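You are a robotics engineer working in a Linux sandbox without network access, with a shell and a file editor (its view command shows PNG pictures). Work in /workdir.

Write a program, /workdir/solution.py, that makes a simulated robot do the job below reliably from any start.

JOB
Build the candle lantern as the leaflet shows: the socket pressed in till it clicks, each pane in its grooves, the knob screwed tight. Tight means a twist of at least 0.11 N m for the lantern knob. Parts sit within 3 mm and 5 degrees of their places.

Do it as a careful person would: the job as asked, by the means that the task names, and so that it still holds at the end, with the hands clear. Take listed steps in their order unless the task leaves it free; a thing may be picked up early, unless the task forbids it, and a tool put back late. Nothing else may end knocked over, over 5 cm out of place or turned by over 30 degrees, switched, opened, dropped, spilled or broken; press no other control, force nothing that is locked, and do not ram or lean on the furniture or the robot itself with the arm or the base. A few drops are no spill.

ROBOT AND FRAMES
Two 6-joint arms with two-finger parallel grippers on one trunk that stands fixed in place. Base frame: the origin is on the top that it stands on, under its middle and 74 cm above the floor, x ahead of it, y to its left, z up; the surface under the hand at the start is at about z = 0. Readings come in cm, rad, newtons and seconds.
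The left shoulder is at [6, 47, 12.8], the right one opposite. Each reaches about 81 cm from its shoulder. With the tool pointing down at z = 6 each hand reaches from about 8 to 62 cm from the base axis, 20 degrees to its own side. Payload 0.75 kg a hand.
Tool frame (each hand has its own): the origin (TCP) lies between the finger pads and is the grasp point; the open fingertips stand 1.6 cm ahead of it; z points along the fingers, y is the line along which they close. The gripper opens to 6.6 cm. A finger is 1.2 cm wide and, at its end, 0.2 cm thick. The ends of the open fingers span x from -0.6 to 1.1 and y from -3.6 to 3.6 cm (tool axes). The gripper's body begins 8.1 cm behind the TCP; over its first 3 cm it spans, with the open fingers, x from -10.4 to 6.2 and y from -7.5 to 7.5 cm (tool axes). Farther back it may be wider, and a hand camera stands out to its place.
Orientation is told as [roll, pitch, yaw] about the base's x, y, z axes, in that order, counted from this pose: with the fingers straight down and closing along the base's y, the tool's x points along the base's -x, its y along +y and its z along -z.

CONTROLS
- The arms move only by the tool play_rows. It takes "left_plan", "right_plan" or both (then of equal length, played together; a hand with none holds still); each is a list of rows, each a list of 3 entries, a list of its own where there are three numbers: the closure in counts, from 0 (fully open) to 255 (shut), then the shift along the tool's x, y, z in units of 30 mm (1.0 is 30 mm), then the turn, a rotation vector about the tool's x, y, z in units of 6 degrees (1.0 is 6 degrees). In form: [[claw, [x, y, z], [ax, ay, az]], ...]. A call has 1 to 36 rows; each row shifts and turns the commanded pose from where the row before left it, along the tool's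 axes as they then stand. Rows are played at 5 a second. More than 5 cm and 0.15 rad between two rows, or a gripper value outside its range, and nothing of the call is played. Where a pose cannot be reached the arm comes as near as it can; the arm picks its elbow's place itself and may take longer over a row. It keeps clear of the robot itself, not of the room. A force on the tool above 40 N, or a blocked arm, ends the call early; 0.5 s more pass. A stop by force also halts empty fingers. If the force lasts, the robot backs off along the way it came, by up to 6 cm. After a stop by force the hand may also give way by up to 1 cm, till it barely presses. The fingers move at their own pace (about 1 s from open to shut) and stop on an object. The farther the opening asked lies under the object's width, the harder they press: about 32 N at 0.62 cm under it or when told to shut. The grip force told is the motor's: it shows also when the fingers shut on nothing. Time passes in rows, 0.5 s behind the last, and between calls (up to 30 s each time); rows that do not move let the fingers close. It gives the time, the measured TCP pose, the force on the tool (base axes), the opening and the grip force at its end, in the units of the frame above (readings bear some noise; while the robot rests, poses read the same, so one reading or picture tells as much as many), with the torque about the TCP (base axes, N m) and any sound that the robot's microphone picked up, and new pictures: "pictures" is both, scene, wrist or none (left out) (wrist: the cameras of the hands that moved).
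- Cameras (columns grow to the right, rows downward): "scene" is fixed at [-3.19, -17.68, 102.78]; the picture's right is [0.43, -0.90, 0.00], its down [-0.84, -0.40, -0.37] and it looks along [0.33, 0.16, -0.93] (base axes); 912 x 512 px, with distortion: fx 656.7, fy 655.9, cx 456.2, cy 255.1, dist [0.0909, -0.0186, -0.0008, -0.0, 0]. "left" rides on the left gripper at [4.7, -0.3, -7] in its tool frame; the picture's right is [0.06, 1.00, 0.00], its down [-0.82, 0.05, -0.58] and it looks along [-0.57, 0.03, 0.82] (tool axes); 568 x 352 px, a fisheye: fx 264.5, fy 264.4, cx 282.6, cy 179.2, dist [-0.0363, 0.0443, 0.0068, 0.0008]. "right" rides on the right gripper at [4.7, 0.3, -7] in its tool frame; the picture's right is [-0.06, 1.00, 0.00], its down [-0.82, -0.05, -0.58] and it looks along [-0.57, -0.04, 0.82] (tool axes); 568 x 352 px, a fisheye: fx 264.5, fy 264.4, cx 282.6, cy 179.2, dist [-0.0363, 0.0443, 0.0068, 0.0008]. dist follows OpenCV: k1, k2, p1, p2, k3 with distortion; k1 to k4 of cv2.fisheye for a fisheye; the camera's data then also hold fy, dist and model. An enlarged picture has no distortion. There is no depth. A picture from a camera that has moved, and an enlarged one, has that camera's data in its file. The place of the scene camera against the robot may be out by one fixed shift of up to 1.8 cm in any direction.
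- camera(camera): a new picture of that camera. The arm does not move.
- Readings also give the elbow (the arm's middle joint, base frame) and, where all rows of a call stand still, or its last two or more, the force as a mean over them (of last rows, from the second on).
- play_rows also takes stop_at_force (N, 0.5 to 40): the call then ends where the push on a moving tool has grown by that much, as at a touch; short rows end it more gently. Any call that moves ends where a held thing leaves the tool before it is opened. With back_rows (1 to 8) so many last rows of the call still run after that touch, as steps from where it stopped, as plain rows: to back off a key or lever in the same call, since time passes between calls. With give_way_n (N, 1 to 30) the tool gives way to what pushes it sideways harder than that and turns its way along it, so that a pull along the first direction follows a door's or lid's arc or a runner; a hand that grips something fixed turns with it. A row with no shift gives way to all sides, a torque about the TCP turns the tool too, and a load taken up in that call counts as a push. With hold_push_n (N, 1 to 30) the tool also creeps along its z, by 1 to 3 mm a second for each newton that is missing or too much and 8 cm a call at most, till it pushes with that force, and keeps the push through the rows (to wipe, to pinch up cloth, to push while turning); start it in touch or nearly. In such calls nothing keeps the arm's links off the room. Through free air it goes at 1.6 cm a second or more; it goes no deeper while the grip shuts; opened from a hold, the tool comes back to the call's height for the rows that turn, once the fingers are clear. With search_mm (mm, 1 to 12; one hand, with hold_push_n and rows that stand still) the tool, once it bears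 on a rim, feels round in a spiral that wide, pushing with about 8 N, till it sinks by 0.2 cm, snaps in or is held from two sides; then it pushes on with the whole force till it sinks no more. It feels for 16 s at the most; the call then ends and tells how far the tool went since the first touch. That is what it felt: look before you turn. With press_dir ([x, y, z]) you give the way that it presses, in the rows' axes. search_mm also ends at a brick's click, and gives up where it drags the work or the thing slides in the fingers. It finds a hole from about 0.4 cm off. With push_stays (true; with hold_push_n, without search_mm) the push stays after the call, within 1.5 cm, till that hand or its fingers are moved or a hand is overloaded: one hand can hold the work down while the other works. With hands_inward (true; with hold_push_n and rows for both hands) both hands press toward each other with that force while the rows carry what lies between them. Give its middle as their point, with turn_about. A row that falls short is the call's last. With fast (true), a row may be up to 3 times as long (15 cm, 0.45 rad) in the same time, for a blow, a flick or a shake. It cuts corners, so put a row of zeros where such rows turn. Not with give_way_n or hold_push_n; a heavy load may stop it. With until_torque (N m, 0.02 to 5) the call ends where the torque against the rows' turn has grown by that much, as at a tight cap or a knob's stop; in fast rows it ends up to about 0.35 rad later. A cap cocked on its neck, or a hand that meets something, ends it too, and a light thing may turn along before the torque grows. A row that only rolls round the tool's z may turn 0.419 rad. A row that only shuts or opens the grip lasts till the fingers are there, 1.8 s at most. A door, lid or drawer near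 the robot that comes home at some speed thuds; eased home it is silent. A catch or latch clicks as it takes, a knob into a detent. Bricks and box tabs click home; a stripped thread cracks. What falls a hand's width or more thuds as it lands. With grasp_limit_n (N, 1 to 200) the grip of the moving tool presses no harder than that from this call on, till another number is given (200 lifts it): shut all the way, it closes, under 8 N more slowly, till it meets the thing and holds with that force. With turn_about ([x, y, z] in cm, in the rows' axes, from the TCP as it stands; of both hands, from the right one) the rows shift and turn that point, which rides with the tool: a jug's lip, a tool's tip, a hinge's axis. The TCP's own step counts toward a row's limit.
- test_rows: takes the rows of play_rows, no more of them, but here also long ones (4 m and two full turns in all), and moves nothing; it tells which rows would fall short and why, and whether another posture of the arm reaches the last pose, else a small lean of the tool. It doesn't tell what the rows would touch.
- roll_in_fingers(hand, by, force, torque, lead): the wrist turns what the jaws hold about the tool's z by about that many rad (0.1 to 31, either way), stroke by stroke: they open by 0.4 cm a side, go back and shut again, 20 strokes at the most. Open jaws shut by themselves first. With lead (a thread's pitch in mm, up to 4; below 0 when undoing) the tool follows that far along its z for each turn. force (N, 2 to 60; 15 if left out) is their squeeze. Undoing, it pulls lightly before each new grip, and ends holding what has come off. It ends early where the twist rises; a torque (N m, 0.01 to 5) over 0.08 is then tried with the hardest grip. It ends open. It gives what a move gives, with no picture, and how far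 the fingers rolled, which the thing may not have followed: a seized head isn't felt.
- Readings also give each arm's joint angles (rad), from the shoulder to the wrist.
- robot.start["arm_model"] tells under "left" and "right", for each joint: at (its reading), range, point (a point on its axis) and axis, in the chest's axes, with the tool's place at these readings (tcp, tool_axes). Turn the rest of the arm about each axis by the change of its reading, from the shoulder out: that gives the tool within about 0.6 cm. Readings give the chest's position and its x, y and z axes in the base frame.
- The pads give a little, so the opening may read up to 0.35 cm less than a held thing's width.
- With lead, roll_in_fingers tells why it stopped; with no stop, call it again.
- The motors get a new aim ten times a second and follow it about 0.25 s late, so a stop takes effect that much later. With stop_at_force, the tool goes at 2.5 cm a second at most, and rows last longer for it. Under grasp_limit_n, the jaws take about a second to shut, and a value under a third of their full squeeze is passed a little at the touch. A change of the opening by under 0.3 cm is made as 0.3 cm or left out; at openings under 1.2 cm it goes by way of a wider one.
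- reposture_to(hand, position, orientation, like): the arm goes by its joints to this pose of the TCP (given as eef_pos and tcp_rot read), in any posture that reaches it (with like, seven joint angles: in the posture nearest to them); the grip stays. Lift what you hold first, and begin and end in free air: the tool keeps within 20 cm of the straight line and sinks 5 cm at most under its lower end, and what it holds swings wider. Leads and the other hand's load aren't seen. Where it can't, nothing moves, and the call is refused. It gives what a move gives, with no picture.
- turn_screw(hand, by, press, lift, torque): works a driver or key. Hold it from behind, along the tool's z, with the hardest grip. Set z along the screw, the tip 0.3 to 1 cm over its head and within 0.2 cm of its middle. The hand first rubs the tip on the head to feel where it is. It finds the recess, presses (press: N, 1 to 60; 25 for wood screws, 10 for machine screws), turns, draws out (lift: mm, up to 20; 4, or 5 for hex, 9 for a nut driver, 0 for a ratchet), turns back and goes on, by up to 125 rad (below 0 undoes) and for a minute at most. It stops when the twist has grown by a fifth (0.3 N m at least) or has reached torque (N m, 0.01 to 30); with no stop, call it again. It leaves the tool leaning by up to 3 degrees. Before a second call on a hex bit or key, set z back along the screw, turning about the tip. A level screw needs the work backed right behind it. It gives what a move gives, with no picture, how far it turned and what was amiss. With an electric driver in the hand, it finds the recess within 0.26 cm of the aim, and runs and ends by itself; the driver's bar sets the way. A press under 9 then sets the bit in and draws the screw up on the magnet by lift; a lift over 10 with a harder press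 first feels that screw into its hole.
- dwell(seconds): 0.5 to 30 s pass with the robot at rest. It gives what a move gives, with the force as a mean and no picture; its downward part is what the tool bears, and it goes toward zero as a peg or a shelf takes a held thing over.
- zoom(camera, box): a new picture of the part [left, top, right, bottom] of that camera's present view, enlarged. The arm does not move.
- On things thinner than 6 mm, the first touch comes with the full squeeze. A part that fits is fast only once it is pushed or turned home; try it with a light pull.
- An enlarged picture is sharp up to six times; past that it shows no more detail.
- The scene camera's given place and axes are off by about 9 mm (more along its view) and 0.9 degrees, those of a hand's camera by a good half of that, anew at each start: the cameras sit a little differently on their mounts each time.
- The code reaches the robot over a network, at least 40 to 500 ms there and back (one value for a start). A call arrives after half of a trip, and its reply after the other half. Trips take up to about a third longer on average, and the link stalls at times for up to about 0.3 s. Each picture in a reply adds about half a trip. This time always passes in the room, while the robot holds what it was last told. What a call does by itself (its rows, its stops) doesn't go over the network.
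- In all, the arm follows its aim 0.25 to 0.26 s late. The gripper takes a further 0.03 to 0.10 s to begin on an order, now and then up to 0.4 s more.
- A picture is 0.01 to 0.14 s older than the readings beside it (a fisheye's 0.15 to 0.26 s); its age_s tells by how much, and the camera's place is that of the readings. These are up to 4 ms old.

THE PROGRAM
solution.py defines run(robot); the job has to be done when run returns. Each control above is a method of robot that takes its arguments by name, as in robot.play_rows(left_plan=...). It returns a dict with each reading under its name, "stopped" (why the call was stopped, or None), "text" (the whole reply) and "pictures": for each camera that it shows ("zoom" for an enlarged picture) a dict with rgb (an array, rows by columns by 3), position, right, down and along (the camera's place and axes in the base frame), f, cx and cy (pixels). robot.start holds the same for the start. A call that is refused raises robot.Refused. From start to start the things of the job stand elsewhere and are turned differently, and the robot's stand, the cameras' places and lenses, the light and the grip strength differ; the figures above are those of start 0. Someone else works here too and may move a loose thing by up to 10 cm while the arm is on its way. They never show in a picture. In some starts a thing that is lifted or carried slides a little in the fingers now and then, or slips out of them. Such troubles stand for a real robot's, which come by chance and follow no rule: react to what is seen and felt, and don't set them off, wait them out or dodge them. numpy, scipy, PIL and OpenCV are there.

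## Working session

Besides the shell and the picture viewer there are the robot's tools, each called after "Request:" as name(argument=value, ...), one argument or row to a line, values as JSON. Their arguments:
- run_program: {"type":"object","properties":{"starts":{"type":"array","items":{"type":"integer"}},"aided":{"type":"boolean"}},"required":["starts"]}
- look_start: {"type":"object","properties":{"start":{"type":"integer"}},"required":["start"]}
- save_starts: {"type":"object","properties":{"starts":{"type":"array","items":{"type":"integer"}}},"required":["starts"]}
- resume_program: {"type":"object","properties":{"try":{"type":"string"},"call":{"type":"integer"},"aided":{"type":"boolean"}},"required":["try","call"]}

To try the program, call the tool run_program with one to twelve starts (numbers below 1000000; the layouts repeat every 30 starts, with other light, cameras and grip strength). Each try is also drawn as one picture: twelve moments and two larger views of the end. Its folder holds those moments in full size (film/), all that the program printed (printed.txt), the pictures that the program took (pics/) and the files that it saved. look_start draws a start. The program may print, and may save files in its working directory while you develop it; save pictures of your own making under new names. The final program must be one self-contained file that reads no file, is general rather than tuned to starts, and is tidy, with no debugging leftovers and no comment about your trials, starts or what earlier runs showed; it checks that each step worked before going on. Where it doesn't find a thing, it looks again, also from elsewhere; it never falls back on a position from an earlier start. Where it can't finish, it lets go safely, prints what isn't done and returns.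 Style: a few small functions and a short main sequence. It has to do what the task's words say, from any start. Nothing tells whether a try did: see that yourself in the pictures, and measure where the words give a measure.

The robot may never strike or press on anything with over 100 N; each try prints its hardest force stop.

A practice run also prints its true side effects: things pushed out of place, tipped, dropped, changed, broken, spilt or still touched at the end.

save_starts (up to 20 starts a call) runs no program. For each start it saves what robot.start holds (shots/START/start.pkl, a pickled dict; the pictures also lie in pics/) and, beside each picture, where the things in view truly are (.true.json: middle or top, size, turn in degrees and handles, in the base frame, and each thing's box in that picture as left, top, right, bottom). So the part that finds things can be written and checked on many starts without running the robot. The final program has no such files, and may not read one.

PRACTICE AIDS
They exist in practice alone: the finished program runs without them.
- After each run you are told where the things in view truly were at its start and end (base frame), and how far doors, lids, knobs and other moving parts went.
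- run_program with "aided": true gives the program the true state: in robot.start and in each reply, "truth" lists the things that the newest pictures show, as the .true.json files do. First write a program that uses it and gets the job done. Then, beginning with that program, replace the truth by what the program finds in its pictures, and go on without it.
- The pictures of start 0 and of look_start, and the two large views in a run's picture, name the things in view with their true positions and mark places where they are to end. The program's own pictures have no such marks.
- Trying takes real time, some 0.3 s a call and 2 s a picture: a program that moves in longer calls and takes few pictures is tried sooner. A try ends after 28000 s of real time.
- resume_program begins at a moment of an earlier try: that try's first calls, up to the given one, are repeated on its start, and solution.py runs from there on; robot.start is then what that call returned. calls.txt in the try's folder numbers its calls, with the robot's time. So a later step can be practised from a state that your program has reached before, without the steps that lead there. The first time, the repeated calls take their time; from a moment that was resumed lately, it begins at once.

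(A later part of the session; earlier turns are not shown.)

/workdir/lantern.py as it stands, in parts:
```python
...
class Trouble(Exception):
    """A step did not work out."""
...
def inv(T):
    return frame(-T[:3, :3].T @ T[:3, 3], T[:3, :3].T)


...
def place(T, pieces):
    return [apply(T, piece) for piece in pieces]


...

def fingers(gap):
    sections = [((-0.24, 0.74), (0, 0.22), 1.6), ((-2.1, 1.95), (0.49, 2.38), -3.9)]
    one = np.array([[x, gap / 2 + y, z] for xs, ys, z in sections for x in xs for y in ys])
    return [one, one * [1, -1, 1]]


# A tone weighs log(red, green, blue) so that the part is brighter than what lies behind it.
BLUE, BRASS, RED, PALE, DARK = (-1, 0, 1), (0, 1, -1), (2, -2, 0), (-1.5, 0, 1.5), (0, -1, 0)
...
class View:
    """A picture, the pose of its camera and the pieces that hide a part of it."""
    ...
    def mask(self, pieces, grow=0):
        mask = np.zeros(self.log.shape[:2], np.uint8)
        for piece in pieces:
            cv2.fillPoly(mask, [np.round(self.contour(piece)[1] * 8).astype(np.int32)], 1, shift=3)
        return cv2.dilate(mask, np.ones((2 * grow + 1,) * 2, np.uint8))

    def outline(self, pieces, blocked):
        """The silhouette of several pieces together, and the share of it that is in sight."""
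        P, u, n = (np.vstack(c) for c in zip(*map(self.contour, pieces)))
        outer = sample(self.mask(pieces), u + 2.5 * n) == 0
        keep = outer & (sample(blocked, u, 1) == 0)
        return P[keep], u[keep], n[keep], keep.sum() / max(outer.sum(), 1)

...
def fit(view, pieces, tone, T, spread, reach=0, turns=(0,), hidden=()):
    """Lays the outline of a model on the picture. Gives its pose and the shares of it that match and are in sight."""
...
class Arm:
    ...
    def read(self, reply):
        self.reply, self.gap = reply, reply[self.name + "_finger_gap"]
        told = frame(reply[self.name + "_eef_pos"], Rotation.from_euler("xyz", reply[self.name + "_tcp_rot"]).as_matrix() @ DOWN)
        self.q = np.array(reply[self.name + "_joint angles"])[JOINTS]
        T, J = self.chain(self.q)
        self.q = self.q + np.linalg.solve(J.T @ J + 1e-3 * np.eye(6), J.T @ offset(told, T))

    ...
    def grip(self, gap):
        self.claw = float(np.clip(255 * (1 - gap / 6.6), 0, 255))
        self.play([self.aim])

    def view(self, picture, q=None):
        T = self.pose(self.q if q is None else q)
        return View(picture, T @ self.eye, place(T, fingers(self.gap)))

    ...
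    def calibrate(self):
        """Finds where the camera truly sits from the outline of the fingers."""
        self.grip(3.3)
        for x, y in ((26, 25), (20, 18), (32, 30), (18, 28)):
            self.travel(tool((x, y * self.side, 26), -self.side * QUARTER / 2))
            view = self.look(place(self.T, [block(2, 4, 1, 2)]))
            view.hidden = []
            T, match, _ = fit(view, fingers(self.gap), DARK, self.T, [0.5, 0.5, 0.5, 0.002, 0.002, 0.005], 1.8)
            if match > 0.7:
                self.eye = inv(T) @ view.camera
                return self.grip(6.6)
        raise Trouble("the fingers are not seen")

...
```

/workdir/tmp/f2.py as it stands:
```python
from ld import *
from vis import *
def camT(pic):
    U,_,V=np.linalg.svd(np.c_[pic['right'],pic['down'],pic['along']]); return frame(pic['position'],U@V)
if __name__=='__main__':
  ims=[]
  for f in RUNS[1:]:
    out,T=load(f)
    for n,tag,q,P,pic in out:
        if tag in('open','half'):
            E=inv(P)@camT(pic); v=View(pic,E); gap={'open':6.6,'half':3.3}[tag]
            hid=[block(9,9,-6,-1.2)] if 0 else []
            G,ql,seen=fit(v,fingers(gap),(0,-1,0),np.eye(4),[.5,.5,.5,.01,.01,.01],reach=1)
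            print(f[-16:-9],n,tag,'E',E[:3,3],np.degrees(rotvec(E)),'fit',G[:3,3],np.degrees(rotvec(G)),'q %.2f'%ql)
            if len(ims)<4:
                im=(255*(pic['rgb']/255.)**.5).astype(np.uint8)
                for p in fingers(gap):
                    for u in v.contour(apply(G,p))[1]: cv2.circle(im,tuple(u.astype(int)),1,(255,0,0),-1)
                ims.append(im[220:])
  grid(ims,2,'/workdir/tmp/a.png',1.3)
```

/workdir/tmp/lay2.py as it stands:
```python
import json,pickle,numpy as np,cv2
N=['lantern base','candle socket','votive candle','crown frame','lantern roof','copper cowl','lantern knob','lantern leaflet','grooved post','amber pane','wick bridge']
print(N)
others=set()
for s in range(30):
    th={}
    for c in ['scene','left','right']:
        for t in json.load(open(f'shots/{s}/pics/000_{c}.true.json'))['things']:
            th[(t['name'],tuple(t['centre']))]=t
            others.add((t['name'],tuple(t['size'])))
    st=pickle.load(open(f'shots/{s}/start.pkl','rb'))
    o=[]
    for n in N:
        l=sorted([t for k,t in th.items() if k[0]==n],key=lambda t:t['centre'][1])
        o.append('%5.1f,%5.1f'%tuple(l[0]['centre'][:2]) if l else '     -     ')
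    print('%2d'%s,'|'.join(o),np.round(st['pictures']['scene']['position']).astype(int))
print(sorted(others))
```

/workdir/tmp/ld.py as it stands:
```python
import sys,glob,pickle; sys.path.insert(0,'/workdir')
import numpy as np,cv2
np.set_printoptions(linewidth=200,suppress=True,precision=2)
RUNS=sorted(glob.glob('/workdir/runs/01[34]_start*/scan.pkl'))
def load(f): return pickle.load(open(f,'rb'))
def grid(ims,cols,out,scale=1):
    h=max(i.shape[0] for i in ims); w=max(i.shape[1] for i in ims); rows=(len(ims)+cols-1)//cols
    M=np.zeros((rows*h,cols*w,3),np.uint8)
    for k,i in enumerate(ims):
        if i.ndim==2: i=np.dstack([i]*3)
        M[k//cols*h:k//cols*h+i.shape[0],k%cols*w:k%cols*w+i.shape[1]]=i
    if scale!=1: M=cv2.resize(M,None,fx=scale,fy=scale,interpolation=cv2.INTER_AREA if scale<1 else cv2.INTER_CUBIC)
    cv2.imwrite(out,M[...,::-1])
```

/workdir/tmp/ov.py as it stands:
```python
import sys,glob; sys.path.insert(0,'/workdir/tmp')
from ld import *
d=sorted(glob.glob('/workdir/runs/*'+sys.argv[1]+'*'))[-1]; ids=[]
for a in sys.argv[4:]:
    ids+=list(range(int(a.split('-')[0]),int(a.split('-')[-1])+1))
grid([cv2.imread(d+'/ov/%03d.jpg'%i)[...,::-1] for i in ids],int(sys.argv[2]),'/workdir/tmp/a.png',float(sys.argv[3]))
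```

View /workdir/tmp/a.png

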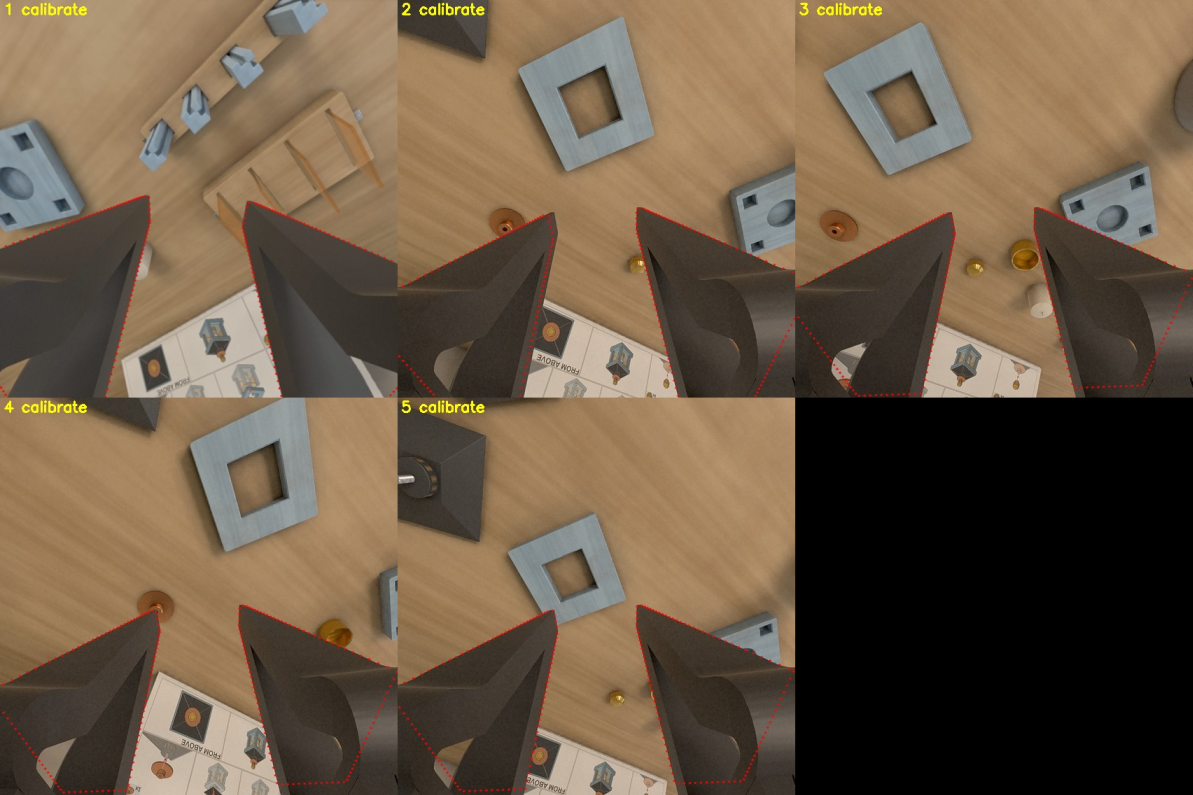

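```bash
cd /workdir && python - <<'E'
s=open('lantern.py').read()
old=s[s.index('def fingers(gap):'):s.index('# A tone weighs')]
new='''def fingers(gap, up=0.0):
    """Both fingers in the tool frame, from that far above their tips."""
    one = np.array([[x, gap / 2 + y, 1.6 - s] for s in (up, 6.8)
                    for x in (-0.24 - 0.338 * s, 0.74 + 0.22 * s) for y in (0.089 * s, 0.22 + 0.393 * s)])
    return [one, one * [1, -1, 1]]


'''
s=s.replace(old,new)
old=s[s.index("            view.hidden = []\n"):s.index('        raise Trouble("the fingers are not seen")')]
new='''            for reach in (1.8, 0, 0):
                view.hidden = place(self.T, fingers(self.gap, 4.5))
                T, match, _ = fit(view, fingers(self.gap), DARK, self.T, [0.5, 0.5, 0.5, 0.002, 0.002, 0.003], reach)
                view.camera = self.T @ inv(T) @ view.camera
            if match > 0.85:
                self.eye = inv(self.T) @ view.camera
                return self.grip(6.6)
'''
s=s.replace(old,new)
open('lantern.py','w').write(s)
E
cat > tmp/cal.py <<'E'
import sys,glob; sys.path.insert(0,'/workdir/tmp')
from ld import *
from lantern import *
ims=[]
for f in sorted(glob.glob('/workdir/runs/015_start30/ov/*.pkl')):
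    who,nm,call,pic,png,cam,hid,pieces,tone,T0,spread,a,k,G=pickle.load(open(f,'rb'))
    pic['rgb']=cv2.imdecode(png,1); view=View(pic,cam); gap=2*pieces[0][0,1]
    for reach in (1.8,0,0):
        view.hidden=place(T0,fingers(gap,4.5))
        T,match,seen=fit(view,fingers(gap),DARK,T0,[0.5,0.5,0.5,0.002,0.002,0.003],reach)
        view.camera=T0@inv(T)@view.camera
        print('  ',(inv(T0)@view.camera)[:3,3],'%.2f %.2f'%(match,seen),end='')
    print()
    im=pic['rgb'].copy()
    for u in view.outline(place(T0,fingers(gap)),view.mask(view.hidden,4))[1]: cv2.circle(im,tuple(u.round().astype(int)),1,(255,0,0),-1)
    ims.append(im)
grid(ims,3,'tmp/a.png',.6)
E
python tmp/cal.py
```

```text
   [ 4.71 -0.5  -6.87] 0.94 0.44   [ 4.72 -0.51 -6.87] 0.96 0.43   [ 4.72 -0.52 -6.86] 0.95 0.43
   [ 5.5   0.54 -7.79] 0.91 0.48   [ 5.53  0.53 -7.85] 0.92 0.44   [ 5.53  0.53 -7.85] 0.91 0.44
   [ 5.51  0.54 -7.8 ] 0.91 0.48   [ 5.52  0.56 -7.84] 0.95 0.44   [ 5.52  0.56 -7.84] 0.96 0.44
   [ 5.5   0.54 -7.8 ] 0.92 0.48   [ 5.52  0.54 -7.84] 0.95 0.44   [ 5.52  0.54 -7.84] 0.95 0.44
   [ 5.51  0.53 -7.79] 0.93 0.48   [ 5.52  0.54 -7.83] 0.97 0.44   [ 5.52  0.54 -7.84] 0.98 0.43
```

Request:
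run_program(
  starts=[30],
)

```text
start 30: the program ran to its end; ended at 361 s after 156 calls; force stops 0; side effects: none; picture: runs/016_start30/film.png
truly, at the start (base frame, cm): lantern base middle [18.2, 2.6, 1.1], turned 154.0 degrees; votive candle middle [35.5, 5.1, 2.9], turned -1.0 degrees; grooved post middle [25.5, 33.9, 5.5], turned 90.0 degrees; amber pane middle [38.5, 33.8, 4.4], turned 0.0 degrees; grooved post middle [25.5, 29.3, 5.5], turned 90.0 degrees; amber pane middle [38.5, 29.4, 4.4], turned 0.0 degrees; grooved post middle [25.5, 24.7, 5.5], turned 90.0 degrees; amber pane middle [38.5, 24.8, 4.4], turned 0.0 degrees; grooved post middle [25.5, 20.1, 5.5], turned 90.0 degrees; amber pane middle [38.5, 20.0, 4.4], turned 0.0 degrees; crown frame middle [23.9, -26.3, 0.9], turned 60.0 degrees; lantern roof middle [24.3, -43.8, 3.4], turned -69.0 degrees; copper cowl middle [43.4, -26.4, 0.8], turned -65.0 degrees; candle socket middle [30.5, -2.5, 1.3], turned 53.0 degrees; lantern knob middle [37.2, -7.0, 1.2], turned 24.0 degrees; lantern leaflet middle [62.1, 1.4, 13.3], turned -89.0 degrees
truly, at the end (base frame, cm): lantern base middle [18.4, 2.5, 1.1], turned 154.0 degrees; votive candle middle [35.6, 5.2, 2.9], turned 0.0 degrees; grooved post middle [25.5, 33.9, 5.5], turned 90.0 degrees; amber pane middle [38.5, 33.8, 4.4], turned 0.0 degrees; grooved post middle [25.5, 29.3, 5.5], turned 90.0 degrees; amber pane middle [38.5, 29.4, 4.4], turned 0.0 degrees; grooved post middle [25.5, 24.7, 5.5], turned 90.0 degrees; amber pane middle [38.5, 24.8, 4.4], turned 0.0 degrees; grooved post middle [25.5, 20.1, 5.5], turned 90.0 degrees; amber pane middle [38.5, 20.0, 4.4], turned 0.0 degrees; crown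 frame middle [23.9, -26.3, 0.9], turned 60.0 degrees; lantern roof middle [24.7, -44.6, 3.4], turned -68.0 degrees; copper cowl middle [43.7, -26.6, 0.8], turned -65.0 degrees; candle socket middle [30.6, -2.7, 1.3], turned 53.0 degrees; lantern knob middle [28.2, -7.1, 1.2], turned 22.0 degrees; pouring pan middle [26.5, 59.0, 1.1], turned -90.0 degrees
```

```bash
cd /workdir && cat runs/016_start30/log.txt | cut -c1-260; python tmp/ov.py 016 6 0.42 7-30 2>&1 | tail -1; ls runs/016_start30/ov | wc -l
```

```text
  5   14 fit#1 calibrate  p [26.1  25.17 25.97] d [0.06 0.09 0.07] [0.19 0.19 0.06] match 0.94 seen 0.44 f 395
  5   14 fit#2 calibrate  p [26.04 25.08 25.89] d [ 0.   -0.   -0.01] [ 0.05  0.1  -0.  ] match 0.96 seen 0.43 f 395
  5   14 fit#3 calibrate  p [26.04 25.08 25.89] d [ 0.   -0.   -0.01] [ 0.    0.05 -0.02] match 0.93 seen 0.43 f 395
 10   29 fit#4 calibrate  p [ 26.89 -24.44  24.77] d [ 0.84  0.49 -1.09] [-0.   -0.16  0.18] match 0.91 seen 0.48 f 378
 10   29 fit#5 calibrate  p [ 26.07 -24.92  25.8 ] d [ 0.02  0.01 -0.06] [-0.04 -0.05  0.01] match 0.93 seen 0.44 f 378
 10   29 fit#6 calibrate  p [ 26.05 -24.93  25.87] d [-0.   -0.    0.01] [-0.02 -0.03 -0.01] match 0.91 seen 0.44 f 378
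 35   86 where {'base': [18.2, 4.5], 'socket': [32.1, -2.6], 'candle': [35.6, 7.1], 'crown': [25.3, -27.6], 'roof': [25.1, -45.7], 'cowl': [45.0, -27.0], 'knob': [38.8, -7.0], 'posts': [24.8, 28.3], 'panes': [38.1, 28.1]}
 37  103 fit#7 measure roof p [ 24.44 -45.1   -0.11] d [-0.68  0.57 -0.11] [-2.82 -0.33  1.28] match 1.00 seen 1.00 f 604
 37  103  lean right [2.87 0.11]
 37  103 True
 40  116 fit#8 measure posts p [25.67 28.07 -0.11] d [ 0.84 -0.25 -0.11] [ 2.11  0.84 -0.24] match 0.89 seen 0.96 f 328
 40  116  lean left [ 0.95 -2.08]
 40  116 True
 40  116 where {'base': [18.5, 3.3], 'socket': [30.6, -1.9], 'candle': [35.9, 5.5], 'crown': [24.2, -26.5], 'roof': [24.7, -44.2], 'cowl': [44.3, -25.5], 'knob': [37.7, -6.8], 'posts': [25.6, 27.4], 'panes': [38.8, 27.0]}
 43  133 fit#9 measure base p [18.77  2.91  0.03] d [ 0.23 -0.37  0.03] [-0.43 -0.25  0.24] match 0.96 seen 0.92 f 521
 43  133  lean left [ 1.12 -1.61]
 47  142  land left n 3 miss 0.025 dz -0.19
 48  143  push left miss [-0.02 -0.05  0.08] F [0.6, -1.0, 2.2]
 49  144  grip left 3.44 25.3 [15.13  4.47  3.03]
 52  148 fit#10 run base p [18.71  3.09  3.39] d [-0.01 -0.07 -0.05] [-0.31 -0.42  0.59] match 0.85 seen 0.75 f 132
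 53  150  push left miss [ 0.16 -0.18  0.48] F [0.9, 0.2, 12.5]
 53  150 foot z 0.03039005766542946
 60  172 fit#11 measure socket p [30.73 -2.28 -0.09] d [ 0.16 -0.42 -0.09] [ 0.01 -0.05 -0.56] match 0.75 seen 1.00 f 942
 62  176  land right n 1 miss 0.054 dz 0.02
 63  178  push right miss [ 0.1  -0.04  0.08] F [-0.5, 0.8, 2.1]
 64  180  grip right 4.14 25.1 [30.92 -2.11  2.93]
 67  183 fit#12 run socket p [30.87 -2.43  2.91] d [-0.    0.05 -0.31] [-0.27  4.62 -1.64] match 0.61 seen 0.83 f 814
 68  186  push right miss [-0.02  0.1   0.42] F [0.2, 1.1, 8.3]
 68  186 foot z -0.08518941423046211
 75  207 fit#13 measure candle p [35.87  5.48 -0.25] d [-0.01 -0.06 -0.25] [-0.43 -0.23 -0.67] match 0.92 seen 1.00 f 930
 77  211  land left n 1 miss 0.091 dz -0.09
 78  213  push left miss [ 0.01  0.16 -0.02] F [0.9, -0.4, 1.9]
 79  215  grip left 3.44 24.9 [35.96  5.42  4.33]
 82  218 fit#14 run candle p [35.81  5.69  3.1 ] d [ 0.05 -0.07 -0.05] [-2.09 -1.26 -0.73] match 0.72 seen 0.71 f 683
 83  220  push left miss [ 0.14 -0.13  0.25] F [0.5, -0.7, 5.0]
 83  220 foot z -0.25401653092658716
 90  241 fit#15 measure crown p [ 24.45 -26.05  -0.11] d [ 0.25  0.45 -0.11] [ 0.09 -0.9  -0.11] match 0.92 seen 0.92 f 530
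 90  241  lean right [3.66 0.64]
 92  245  land right n 1 miss 0.084 dz 0.02
 93  247  push right miss [-0.01  0.17  0.05] F [-0.6, 1.4, 1.9]
 94  248  grip right 2.89 24.9 [ 20.68 -23.85   1.68]
 97  251 fit#16 run crown p [ 24.4  -25.88   3.77] d [ 0.06  0.04 -0.02] [-0.35 -0.2  -0.32] match 0.93 seen 0.72 f 132
 98  254  push right miss [-0.16 -0.08  0.22] F [-5.4, -6.1, 32.9]
 98  254 foot z -0.3133026440805722
103  264 fit#17 measure roof p [ 24.34 -44.02  -0.01] d [-0.39  0.2  -0.01] [ 0.57  0.71 -0.34] match 1.00 seen 1.00 f 668
103  264  lean right [2.93 0.07]
106  270  land right n 2 miss 0.060 dz 0.08
107  272  push right miss [-0.04  0.01  0.01] F [0.4, 0.5, 1.7]
108  273  grip right 3.11 25.0 [ 24.7  -44.08   4.49]
111  276 fit#18 run roof p [ 24.66 -43.99   3.97] d [-0.01 -0.01  0.01] [-0.01 -0.13  0.24] match 0.97 seen 0.75 f 390
112  279  push right miss [-0.1  -0.02  0.17] F [-7.6, 0.3, 23.4]
112  279 foot z -0.32521279516070223
117  290 fit#19 measure cowl p [ 43.75 -26.4    0.12] d [-0.56 -0.94  0.12] [-0.01 -0.03  0.1 ] match 0.91 seen 1.00 f 923
119  294  land right n 1 miss 0.059 dz 0.02
120  296  push right miss [-0.   -0.03 -0.06] F [1.9, 0.7, 2.1]
121  298  grip right 1.7 25.2 [ 43.93 -26.31   2.41]
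124  301 fit#20 run cowl p [ 43.71 -26.49   3.73] d [-0.06 -0.03 -0.03] [ 0.34 -1.3   0.12] match 0.86 seen 0.73 f 809
125  303  push right miss [0.12 0.04 0.61] F [-3.1, -0.8, 14.9]
125  303 foot z 0.10504245211643282
130  315 fit#21 measure knob p [37.54 -6.84 -0.27] d [-0.16 -0.08 -0.27] [-0.02 -0.01  3.87] match 0.57 seen 1.00 f 930
134  323  land right n 3 miss 0.087 dz -0.09
135  325  push right miss [-0.05  0.05  0.11] F [0.4, 0.4, 1.7]
136  326  push right miss [-0.05  0.01  0.05] F [-0.2, 0.1, 1.2]
137  328  grip right 0.0 19.3 [37.75 -6.73  1.75]
145  344 fit#22 measure knob p [28.33 -6.92 -0.25] d [ 0.01  0.43 -0.25] [ 0.01  0.03 -4.09] match 0.59 seen 1.00 f 877
148  350  land right n 2 miss 0.059 dz -0.14
149  351  push right miss [0.   0.06 0.03] F [0.7, 0.0, 2.2]
150  353  grip right 2.48 24.7 [28.39 -6.66  2.  ]
153  356 fit#23 run knob p [28.47 -6.64  3.17] d [ 0.11  0.17 -0.13] [ 0.51 -2.02 -0.84] match 0.33 seen 0.66 f 996
154  358  push right miss [-0.08  0.05  0.28] F [-1.5, -0.8, 9.0]
154  358 foot z -0.22078127877325215
TypeError: 'NoneType' object is not subscriptable
46
```

```bash
cd /workdir && python tmp/ov.py 016 5 0.5 9-23
```

```text
(no output)
```

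View /workdir/tmp/a.png

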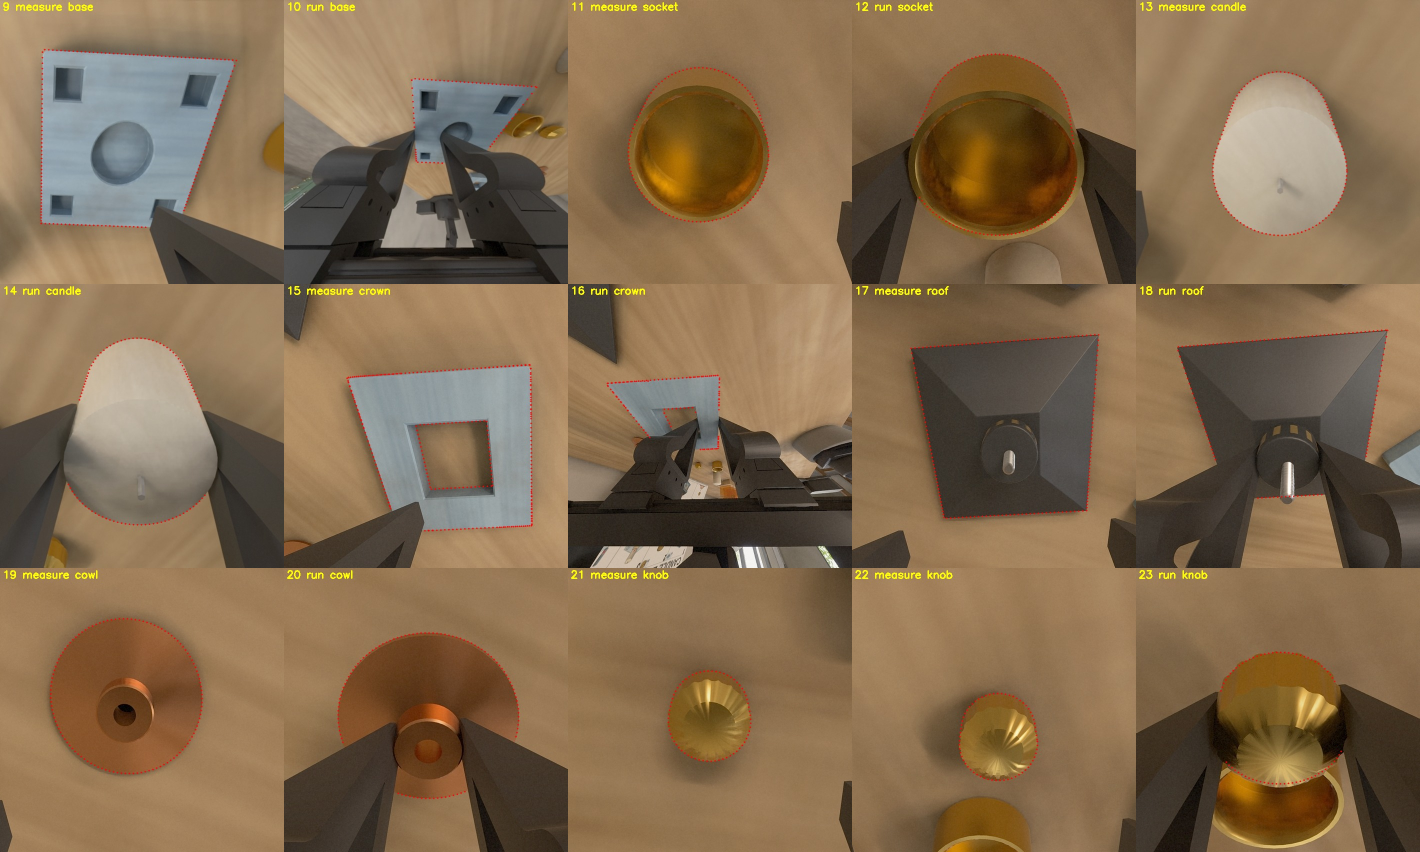

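View /workdir/runs/016_start30/heights.png

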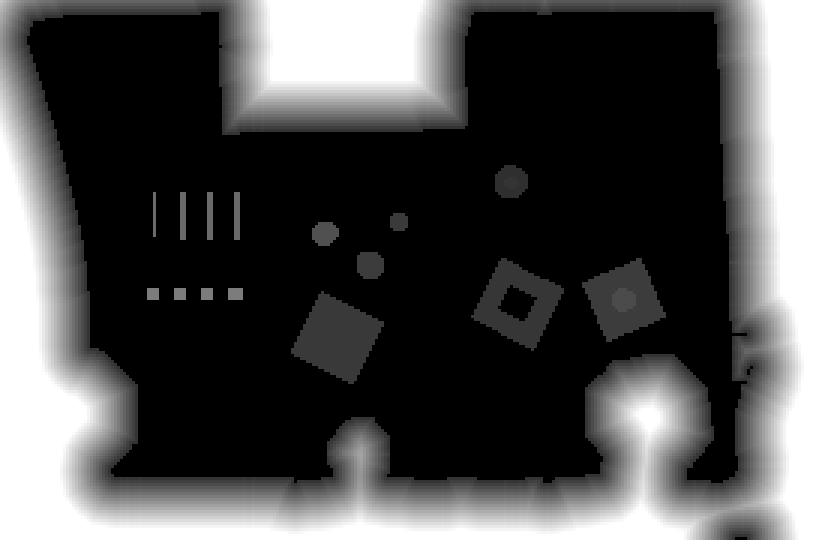

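```bash
cd /workdir
python tmp/lay2.py | cut -c1-220 | head -40; cat tmp/g1.py | head -40
```

```text
['lantern base', 'candle socket', 'votive candle', 'crown frame', 'lantern roof', 'copper cowl', 'lantern knob', 'lantern leaflet', 'grooved post', 'amber pane', 'wick bridge']
 0  18.2,  2.6| 30.5, -2.6| 35.5,  5.1| 23.9,-26.3| 24.3,-43.8| 43.4,-26.4| 37.2, -7.0|     -     | 25.5, 20.1| 38.5, 20.0| 34.5, 59.0 [ -3 -18 103]
 1  48.2,-49.8| 23.7, -6.0| 39.0, -6.4| 32.9,-21.3| 21.4,-59.9| 19.5,-24.2| 16.4,-14.4| 60.0,-15.7| 25.5,  5.1| 38.5,  5.0|     -      [-14 -38 133]
 2  13.4,-10.7| 21.2,  9.3| 14.3, 15.8| 26.3,-31.1| 24.2,-52.2| 30.0,  1.3| 31.5,-11.3| 50.9, -8.5| 20.5, 15.1| 33.5, 15.0|     -      [-26  -9 138]
 3  30.7,-12.0| 24.0,  4.3| 33.2, 38.6| 11.5,-14.1| 24.4,-38.7| 33.5,-28.5|  9.3,-32.8| 55.3, -6.4| 20.5, 20.1| 33.5, 20.0|     -      [  2 -10 104]
 4  22.2,-14.4| 41.7,  8.0| 34.4, -3.2| -0.7,-27.3| 27.7,-54.4| 39.5,-21.3| 34.2,-34.0| 56.2,-18.8| 20.5,  5.1| 33.5,  5.0|     -      [-10  -9  99]
 5  18.6,-13.2| 41.2, -2.3| 27.8, 34.6| 33.8,-37.8| 58.5,-35.0| 37.0,-16.7| 21.3,-26.8| 57.5,  0.4| 25.5, 15.1| 38.5, 15.0|     -      [-48 139  66]
 6  34.8, -6.7| 21.7,-13.4| 11.0, -9.4| 21.2,-31.5| 28.0,-50.0| 21.5, -2.3| 38.8,-32.8| 54.6,-10.6| 20.5, 15.1| 33.5, 15.0|     -      [ -6  -9 104]
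 7  15.8,-21.0| 14.6, 14.8| 29.6, -5.2| 22.5,-39.7| 39.4,-53.7| 31.9,-19.4| 55.4,-52.0| 61.0,-19.5| 25.5,  0.1| 38.5,  0.0|     -      [-11 -32 102]
 8  30.3,-16.0| 13.1,-16.7| 26.2, -3.4| 25.1,-32.1| 21.5,-57.0| 37.0,-49.2| 11.0,-23.0| 56.1,-25.7| 20.5,  5.1| 33.5,  5.0|     -      [-13 -27 136]
 9  17.4, -5.7| 13.5, 33.3| 14.6, 16.9| 34.9, -5.2| 24.8,-47.9| 35.4,-35.3| 45.5,-49.1| 55.4,-10.9| 20.5, 10.1| 33.5, 10.0|     -      [-17 -35 140]
10  21.5,  0.2|  4.6, 21.8| 28.5, 15.0| 24.1,-24.0| 26.6,-39.3| 37.7,-15.6| 45.4,-29.8| 55.0, -1.0| 20.5, 20.1| 33.5, 20.0|     -      [-10 -43 128]
11  20.0,  0.3| 27.1, 13.0| 10.4, 25.6| 25.9,-20.0|  6.5,-30.4| 32.5,-36.3| 38.2,-15.8| 55.0, -7.3| 20.5, 25.1| 33.5, 25.0|     -      [-46  51  41]
12  27.3, -4.8| 23.0,-18.1| -1.2, 24.4|  9.3,-20.2| 31.7,-42.4| 30.8,-23.3| 38.6, -9.5| 53.3,-14.5| 20.5, 15.1| 33.5, 15.0|     -      [-14  25 131]
13  26.0, -0.5| 25.6, 13.6|  1.2, 34.3| 21.2,-18.4| 23.3,-36.5| 37.9,-20.0| 32.5,-14.2| 55.4,  4.8| 20.5, 20.1| 33.5, 20.0|     -      [-26   9 134]
14  36.1, -4.8| 20.5, 29.9| 16.4, -3.7| 23.0,-27.1| 35.4,-54.5| 36.9,-26.3| 43.7,-16.4| 62.3,-10.1| 25.5, 10.1| 38.5, 10.0|     -      [-16 -42 135]
15  33.4, -7.4| 11.3, 19.7| 20.9, -2.8|  8.7,-24.2| 39.3,-22.5| 52.9,-34.7| 32.9,-37.0| 57.7, -7.2| 20.5, 15.1| 33.5, 15.0|     -      [-11 -24 136]
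16  34.8, -7.1| 31.0,  9.4| 22.9, -2.3| 31.0,-25.3| 22.2,-40.3| 44.4,-26.4| 54.7,-34.7| 61.5, -9.6| 25.5, 20.1| 38.5, 20.0|     -      [  4 -25  99]
17  20.0,-11.1| 34.1, -0.6| 39.5,-20.0| 18.8,-29.3| 45.9,-53.2| 43.0, -5.1| 31.9,-10.6| 58.5,-18.5| 25.5, 10.1| 38.5, 10.0|     -      [ -2  -2 107]
18  25.9,  5.9| 40.6,  2.9| 41.1, -4.2| 13.6,-15.1| 28.8,-34.0| 40.9,-40.4| 37.2,-13.4| 58.7,  3.5| 25.5, 20.1| 38.5, 20.0|     -      [ -1 -12 103]
19  27.4,  6.3| 41.3, -0.6| 37.5,-20.7| 19.8,-18.3| 24.0,-38.1| 57.4,-31.3| 41.8,-27.8| 61.1, -2.1| 25.5, 20.1| 38.5, 20.0|     -      [  0  -3 100]
20  25.2,-12.1| 59.4, 22.1| 41.0, -2.8| 27.6,-28.1| 30.0,-50.5| 40.6,  6.3| 44.8,-31.7| 60.1, -7.8| 25.5, 15.1| 38.5, 15.0|     -      [ -4 -15 102]
21  19.7,-14.5| 16.7, 28.7| 33.7, -5.5| 50.5,-45.6| 31.1,-38.8| 37.3,-25.8| 20.0,-41.4| 58.4,-13.0| 25.5, 10.1| 38.5, 10.0|     -      [-10   0 108]
22  16.3,-25.6|  7.6, 17.8| 13.7, 11.2| 34.9,-34.3| 23.9,-52.4| 31.2,-13.6| 35.7,-51.1| 56.3,-16.8| 20.5,  5.1| 33.5,  5.0|     -      [-16 -36 134]
23  31.2,  7.5| 16.8,  6.4| 12.4, 19.5| 28.6,-11.4| 23.3,-27.6| 34.2,-37.2| 42.2,-19.9| 57.2, -4.3| 25.5, 25.1| 38.5, 25.0|     -      [12 81 50]
24  27.9,  1.7| 30.7, 39.3| 34.7, 13.6| 33.2,-16.3| 46.2,-36.5| 19.2,-41.6| 13.7,-19.0| 59.2,  0.8| 25.5, 20.1| 38.5, 20.0|     -      [ -9  -2 140]
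25  26.1,-12.3| 11.8, 24.1| 42.3, 14.6|  3.3,-19.7| 29.7,-45.7| 24.5,-24.7| 49.2,-44.4| 53.0,-13.7| 20.5,  5.1| 33.5,  5.0|     -      [-13  10 134]
26  34.2,  2.9| 17.7, -4.3| 12.8, 31.1| 27.2,-19.6| 21.1,-40.5| 39.1,-25.0| 42.5,-32.1| 60.7, -9.1| 25.5, 20.1| 38.5, 20.0|     -      [-10 -29 133]
27  34.3,  8.4| 19.8, 13.7| 29.7, 41.0| 13.3,-23.1| 43.7,-41.9| 28.8, -8.6| 25.1,-15.2| 54.8, -7.8| 25.5, 20.1| 38.5, 20.0|     -      [ -1   0 110]
28  31.8,-10.8| 33.3,  8.7| 36.4,-23.1| 17.4,-27.5| 27.7,-43.6| 33.1,-31.6| 12.9, -7.3| 57.0, -9.0| 25.5, 15.1| 38.5, 15.0|     -      [-17  13 129]
29  16.4,-12.4|  8.2,  6.5| 44.0, 13.7| 20.2,-26.8| 35.9,-46.2| 38.9,-22.8| 32.6,-33.0| 55.2,-26.0| 20.5,  5.1| 33.5,  5.0|     -      [  3 -16 103]
[('amber pane', (7.1, 0.3, 7.8)), ('candle socket', (4.2, 4.2, 2.6)), ('copper cowl', (5.0, 5.0, 1.6)), ('crown frame', (11.2, 11.2, 1.8)), ('grooved post', (1.6, 1.6, 10.0)), ('lantern base', (11.2, 11.2, 2.2)), ('lante
from ld import *
from vis import *
from f2 import camT
NM={'lantern base':'base','candle socket':'socket','votive candle':'candle','crown frame':'crown','lantern roof':'roof','copper cowl':'cowl','lantern knob':'knob','grooved post':'posts','amber pane':'panes'}
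def truth(T):
    d={}
    for t in T:
        if t['name'] in NM and NM[t['name']] not in d:
            n=NM[t['name']]; c=t['centre']; d[n]=spin(np.radians(t['yaw']),(c[0],c[1],0)) if n not in('posts','panes') else spin(0,(c[0],c[1]+(6.9 if n=='panes' else 6.9),0))
    return d
def eyes(out):
    E={}
    for n,tag,q,P,pic in out:
        if tag=='half':
            E0=inv(P)@camT(pic); G,ql,_=fit(View(pic,E0),fingers(3.3),DARK,np.eye(4),[.5,.5,.5,.004,.004,.004],reach=1.5); E[n]=inv(G)@E0; E[n+'q']=(G[:3,3],np.degrees(rotvec(G)),round(ql,2))
    return E
def draw(v,pieces,T,g=.6):
    im=(255*(v.picture['rgb']/255.)**g).astype(np.uint8)
    for u in v.outline([apply(T,p) for p in pieces],v.mask(v.hidden,4))[1][::2]: cv2.circle(im,tuple(u.round().astype(int)),1,(255,0,0),-1)
    return im
if __name__=='__main__':
  ims=[]
  for f in RUNS[1:]:
    out,T=load(f); W=truth(T); E=eyes(out); print(f[-11:-9],E['leftq'],E['rightq'])
    for n,tag,q,P,pic in out:
        if isinstance(tag,tuple):
            k=NM[tag[0]]; tone,pcs=SHAPES[k]; v=View(pic,P@E[n],[apply(P,h) for h in fingers(6.6)])
            big=k in('base','crown','roof','posts','panes'); a=.1 if big else .001
            G,ql,seen=fit(v,pcs,tone,W[k],[3,3,2,a,a,a],reach=3)
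            d=G[:3,3]-W[k][:3,3]; r=rotvec(G@inv(W[k])); 
            # level about the TCP
            fix=frame(P[:3,3])@frame(R=rot(-r))@frame(-P[:3,3]); d2=(fix@G)[:3,3]-W[k][:3,3]
            if big or ql<.9: print('  %-5s %-6s z%4.1f'%(n,k,P[2,3]),'r %2.0f'%norm(P[:2,3]-[6,47 if n=='left' else -47]),'d',d2,'tilt',np.degrees(r),'q %.2f seen %.2f res %.2f'%(ql,seen,np.median(abs(v.last[2]))))
            if f==RUNS[2] and tag[1]!=24: ims.append(draw(v,pcs,G)[:460])
  grid(ims,4,'/workdir/tmp/a.png',.7)
```

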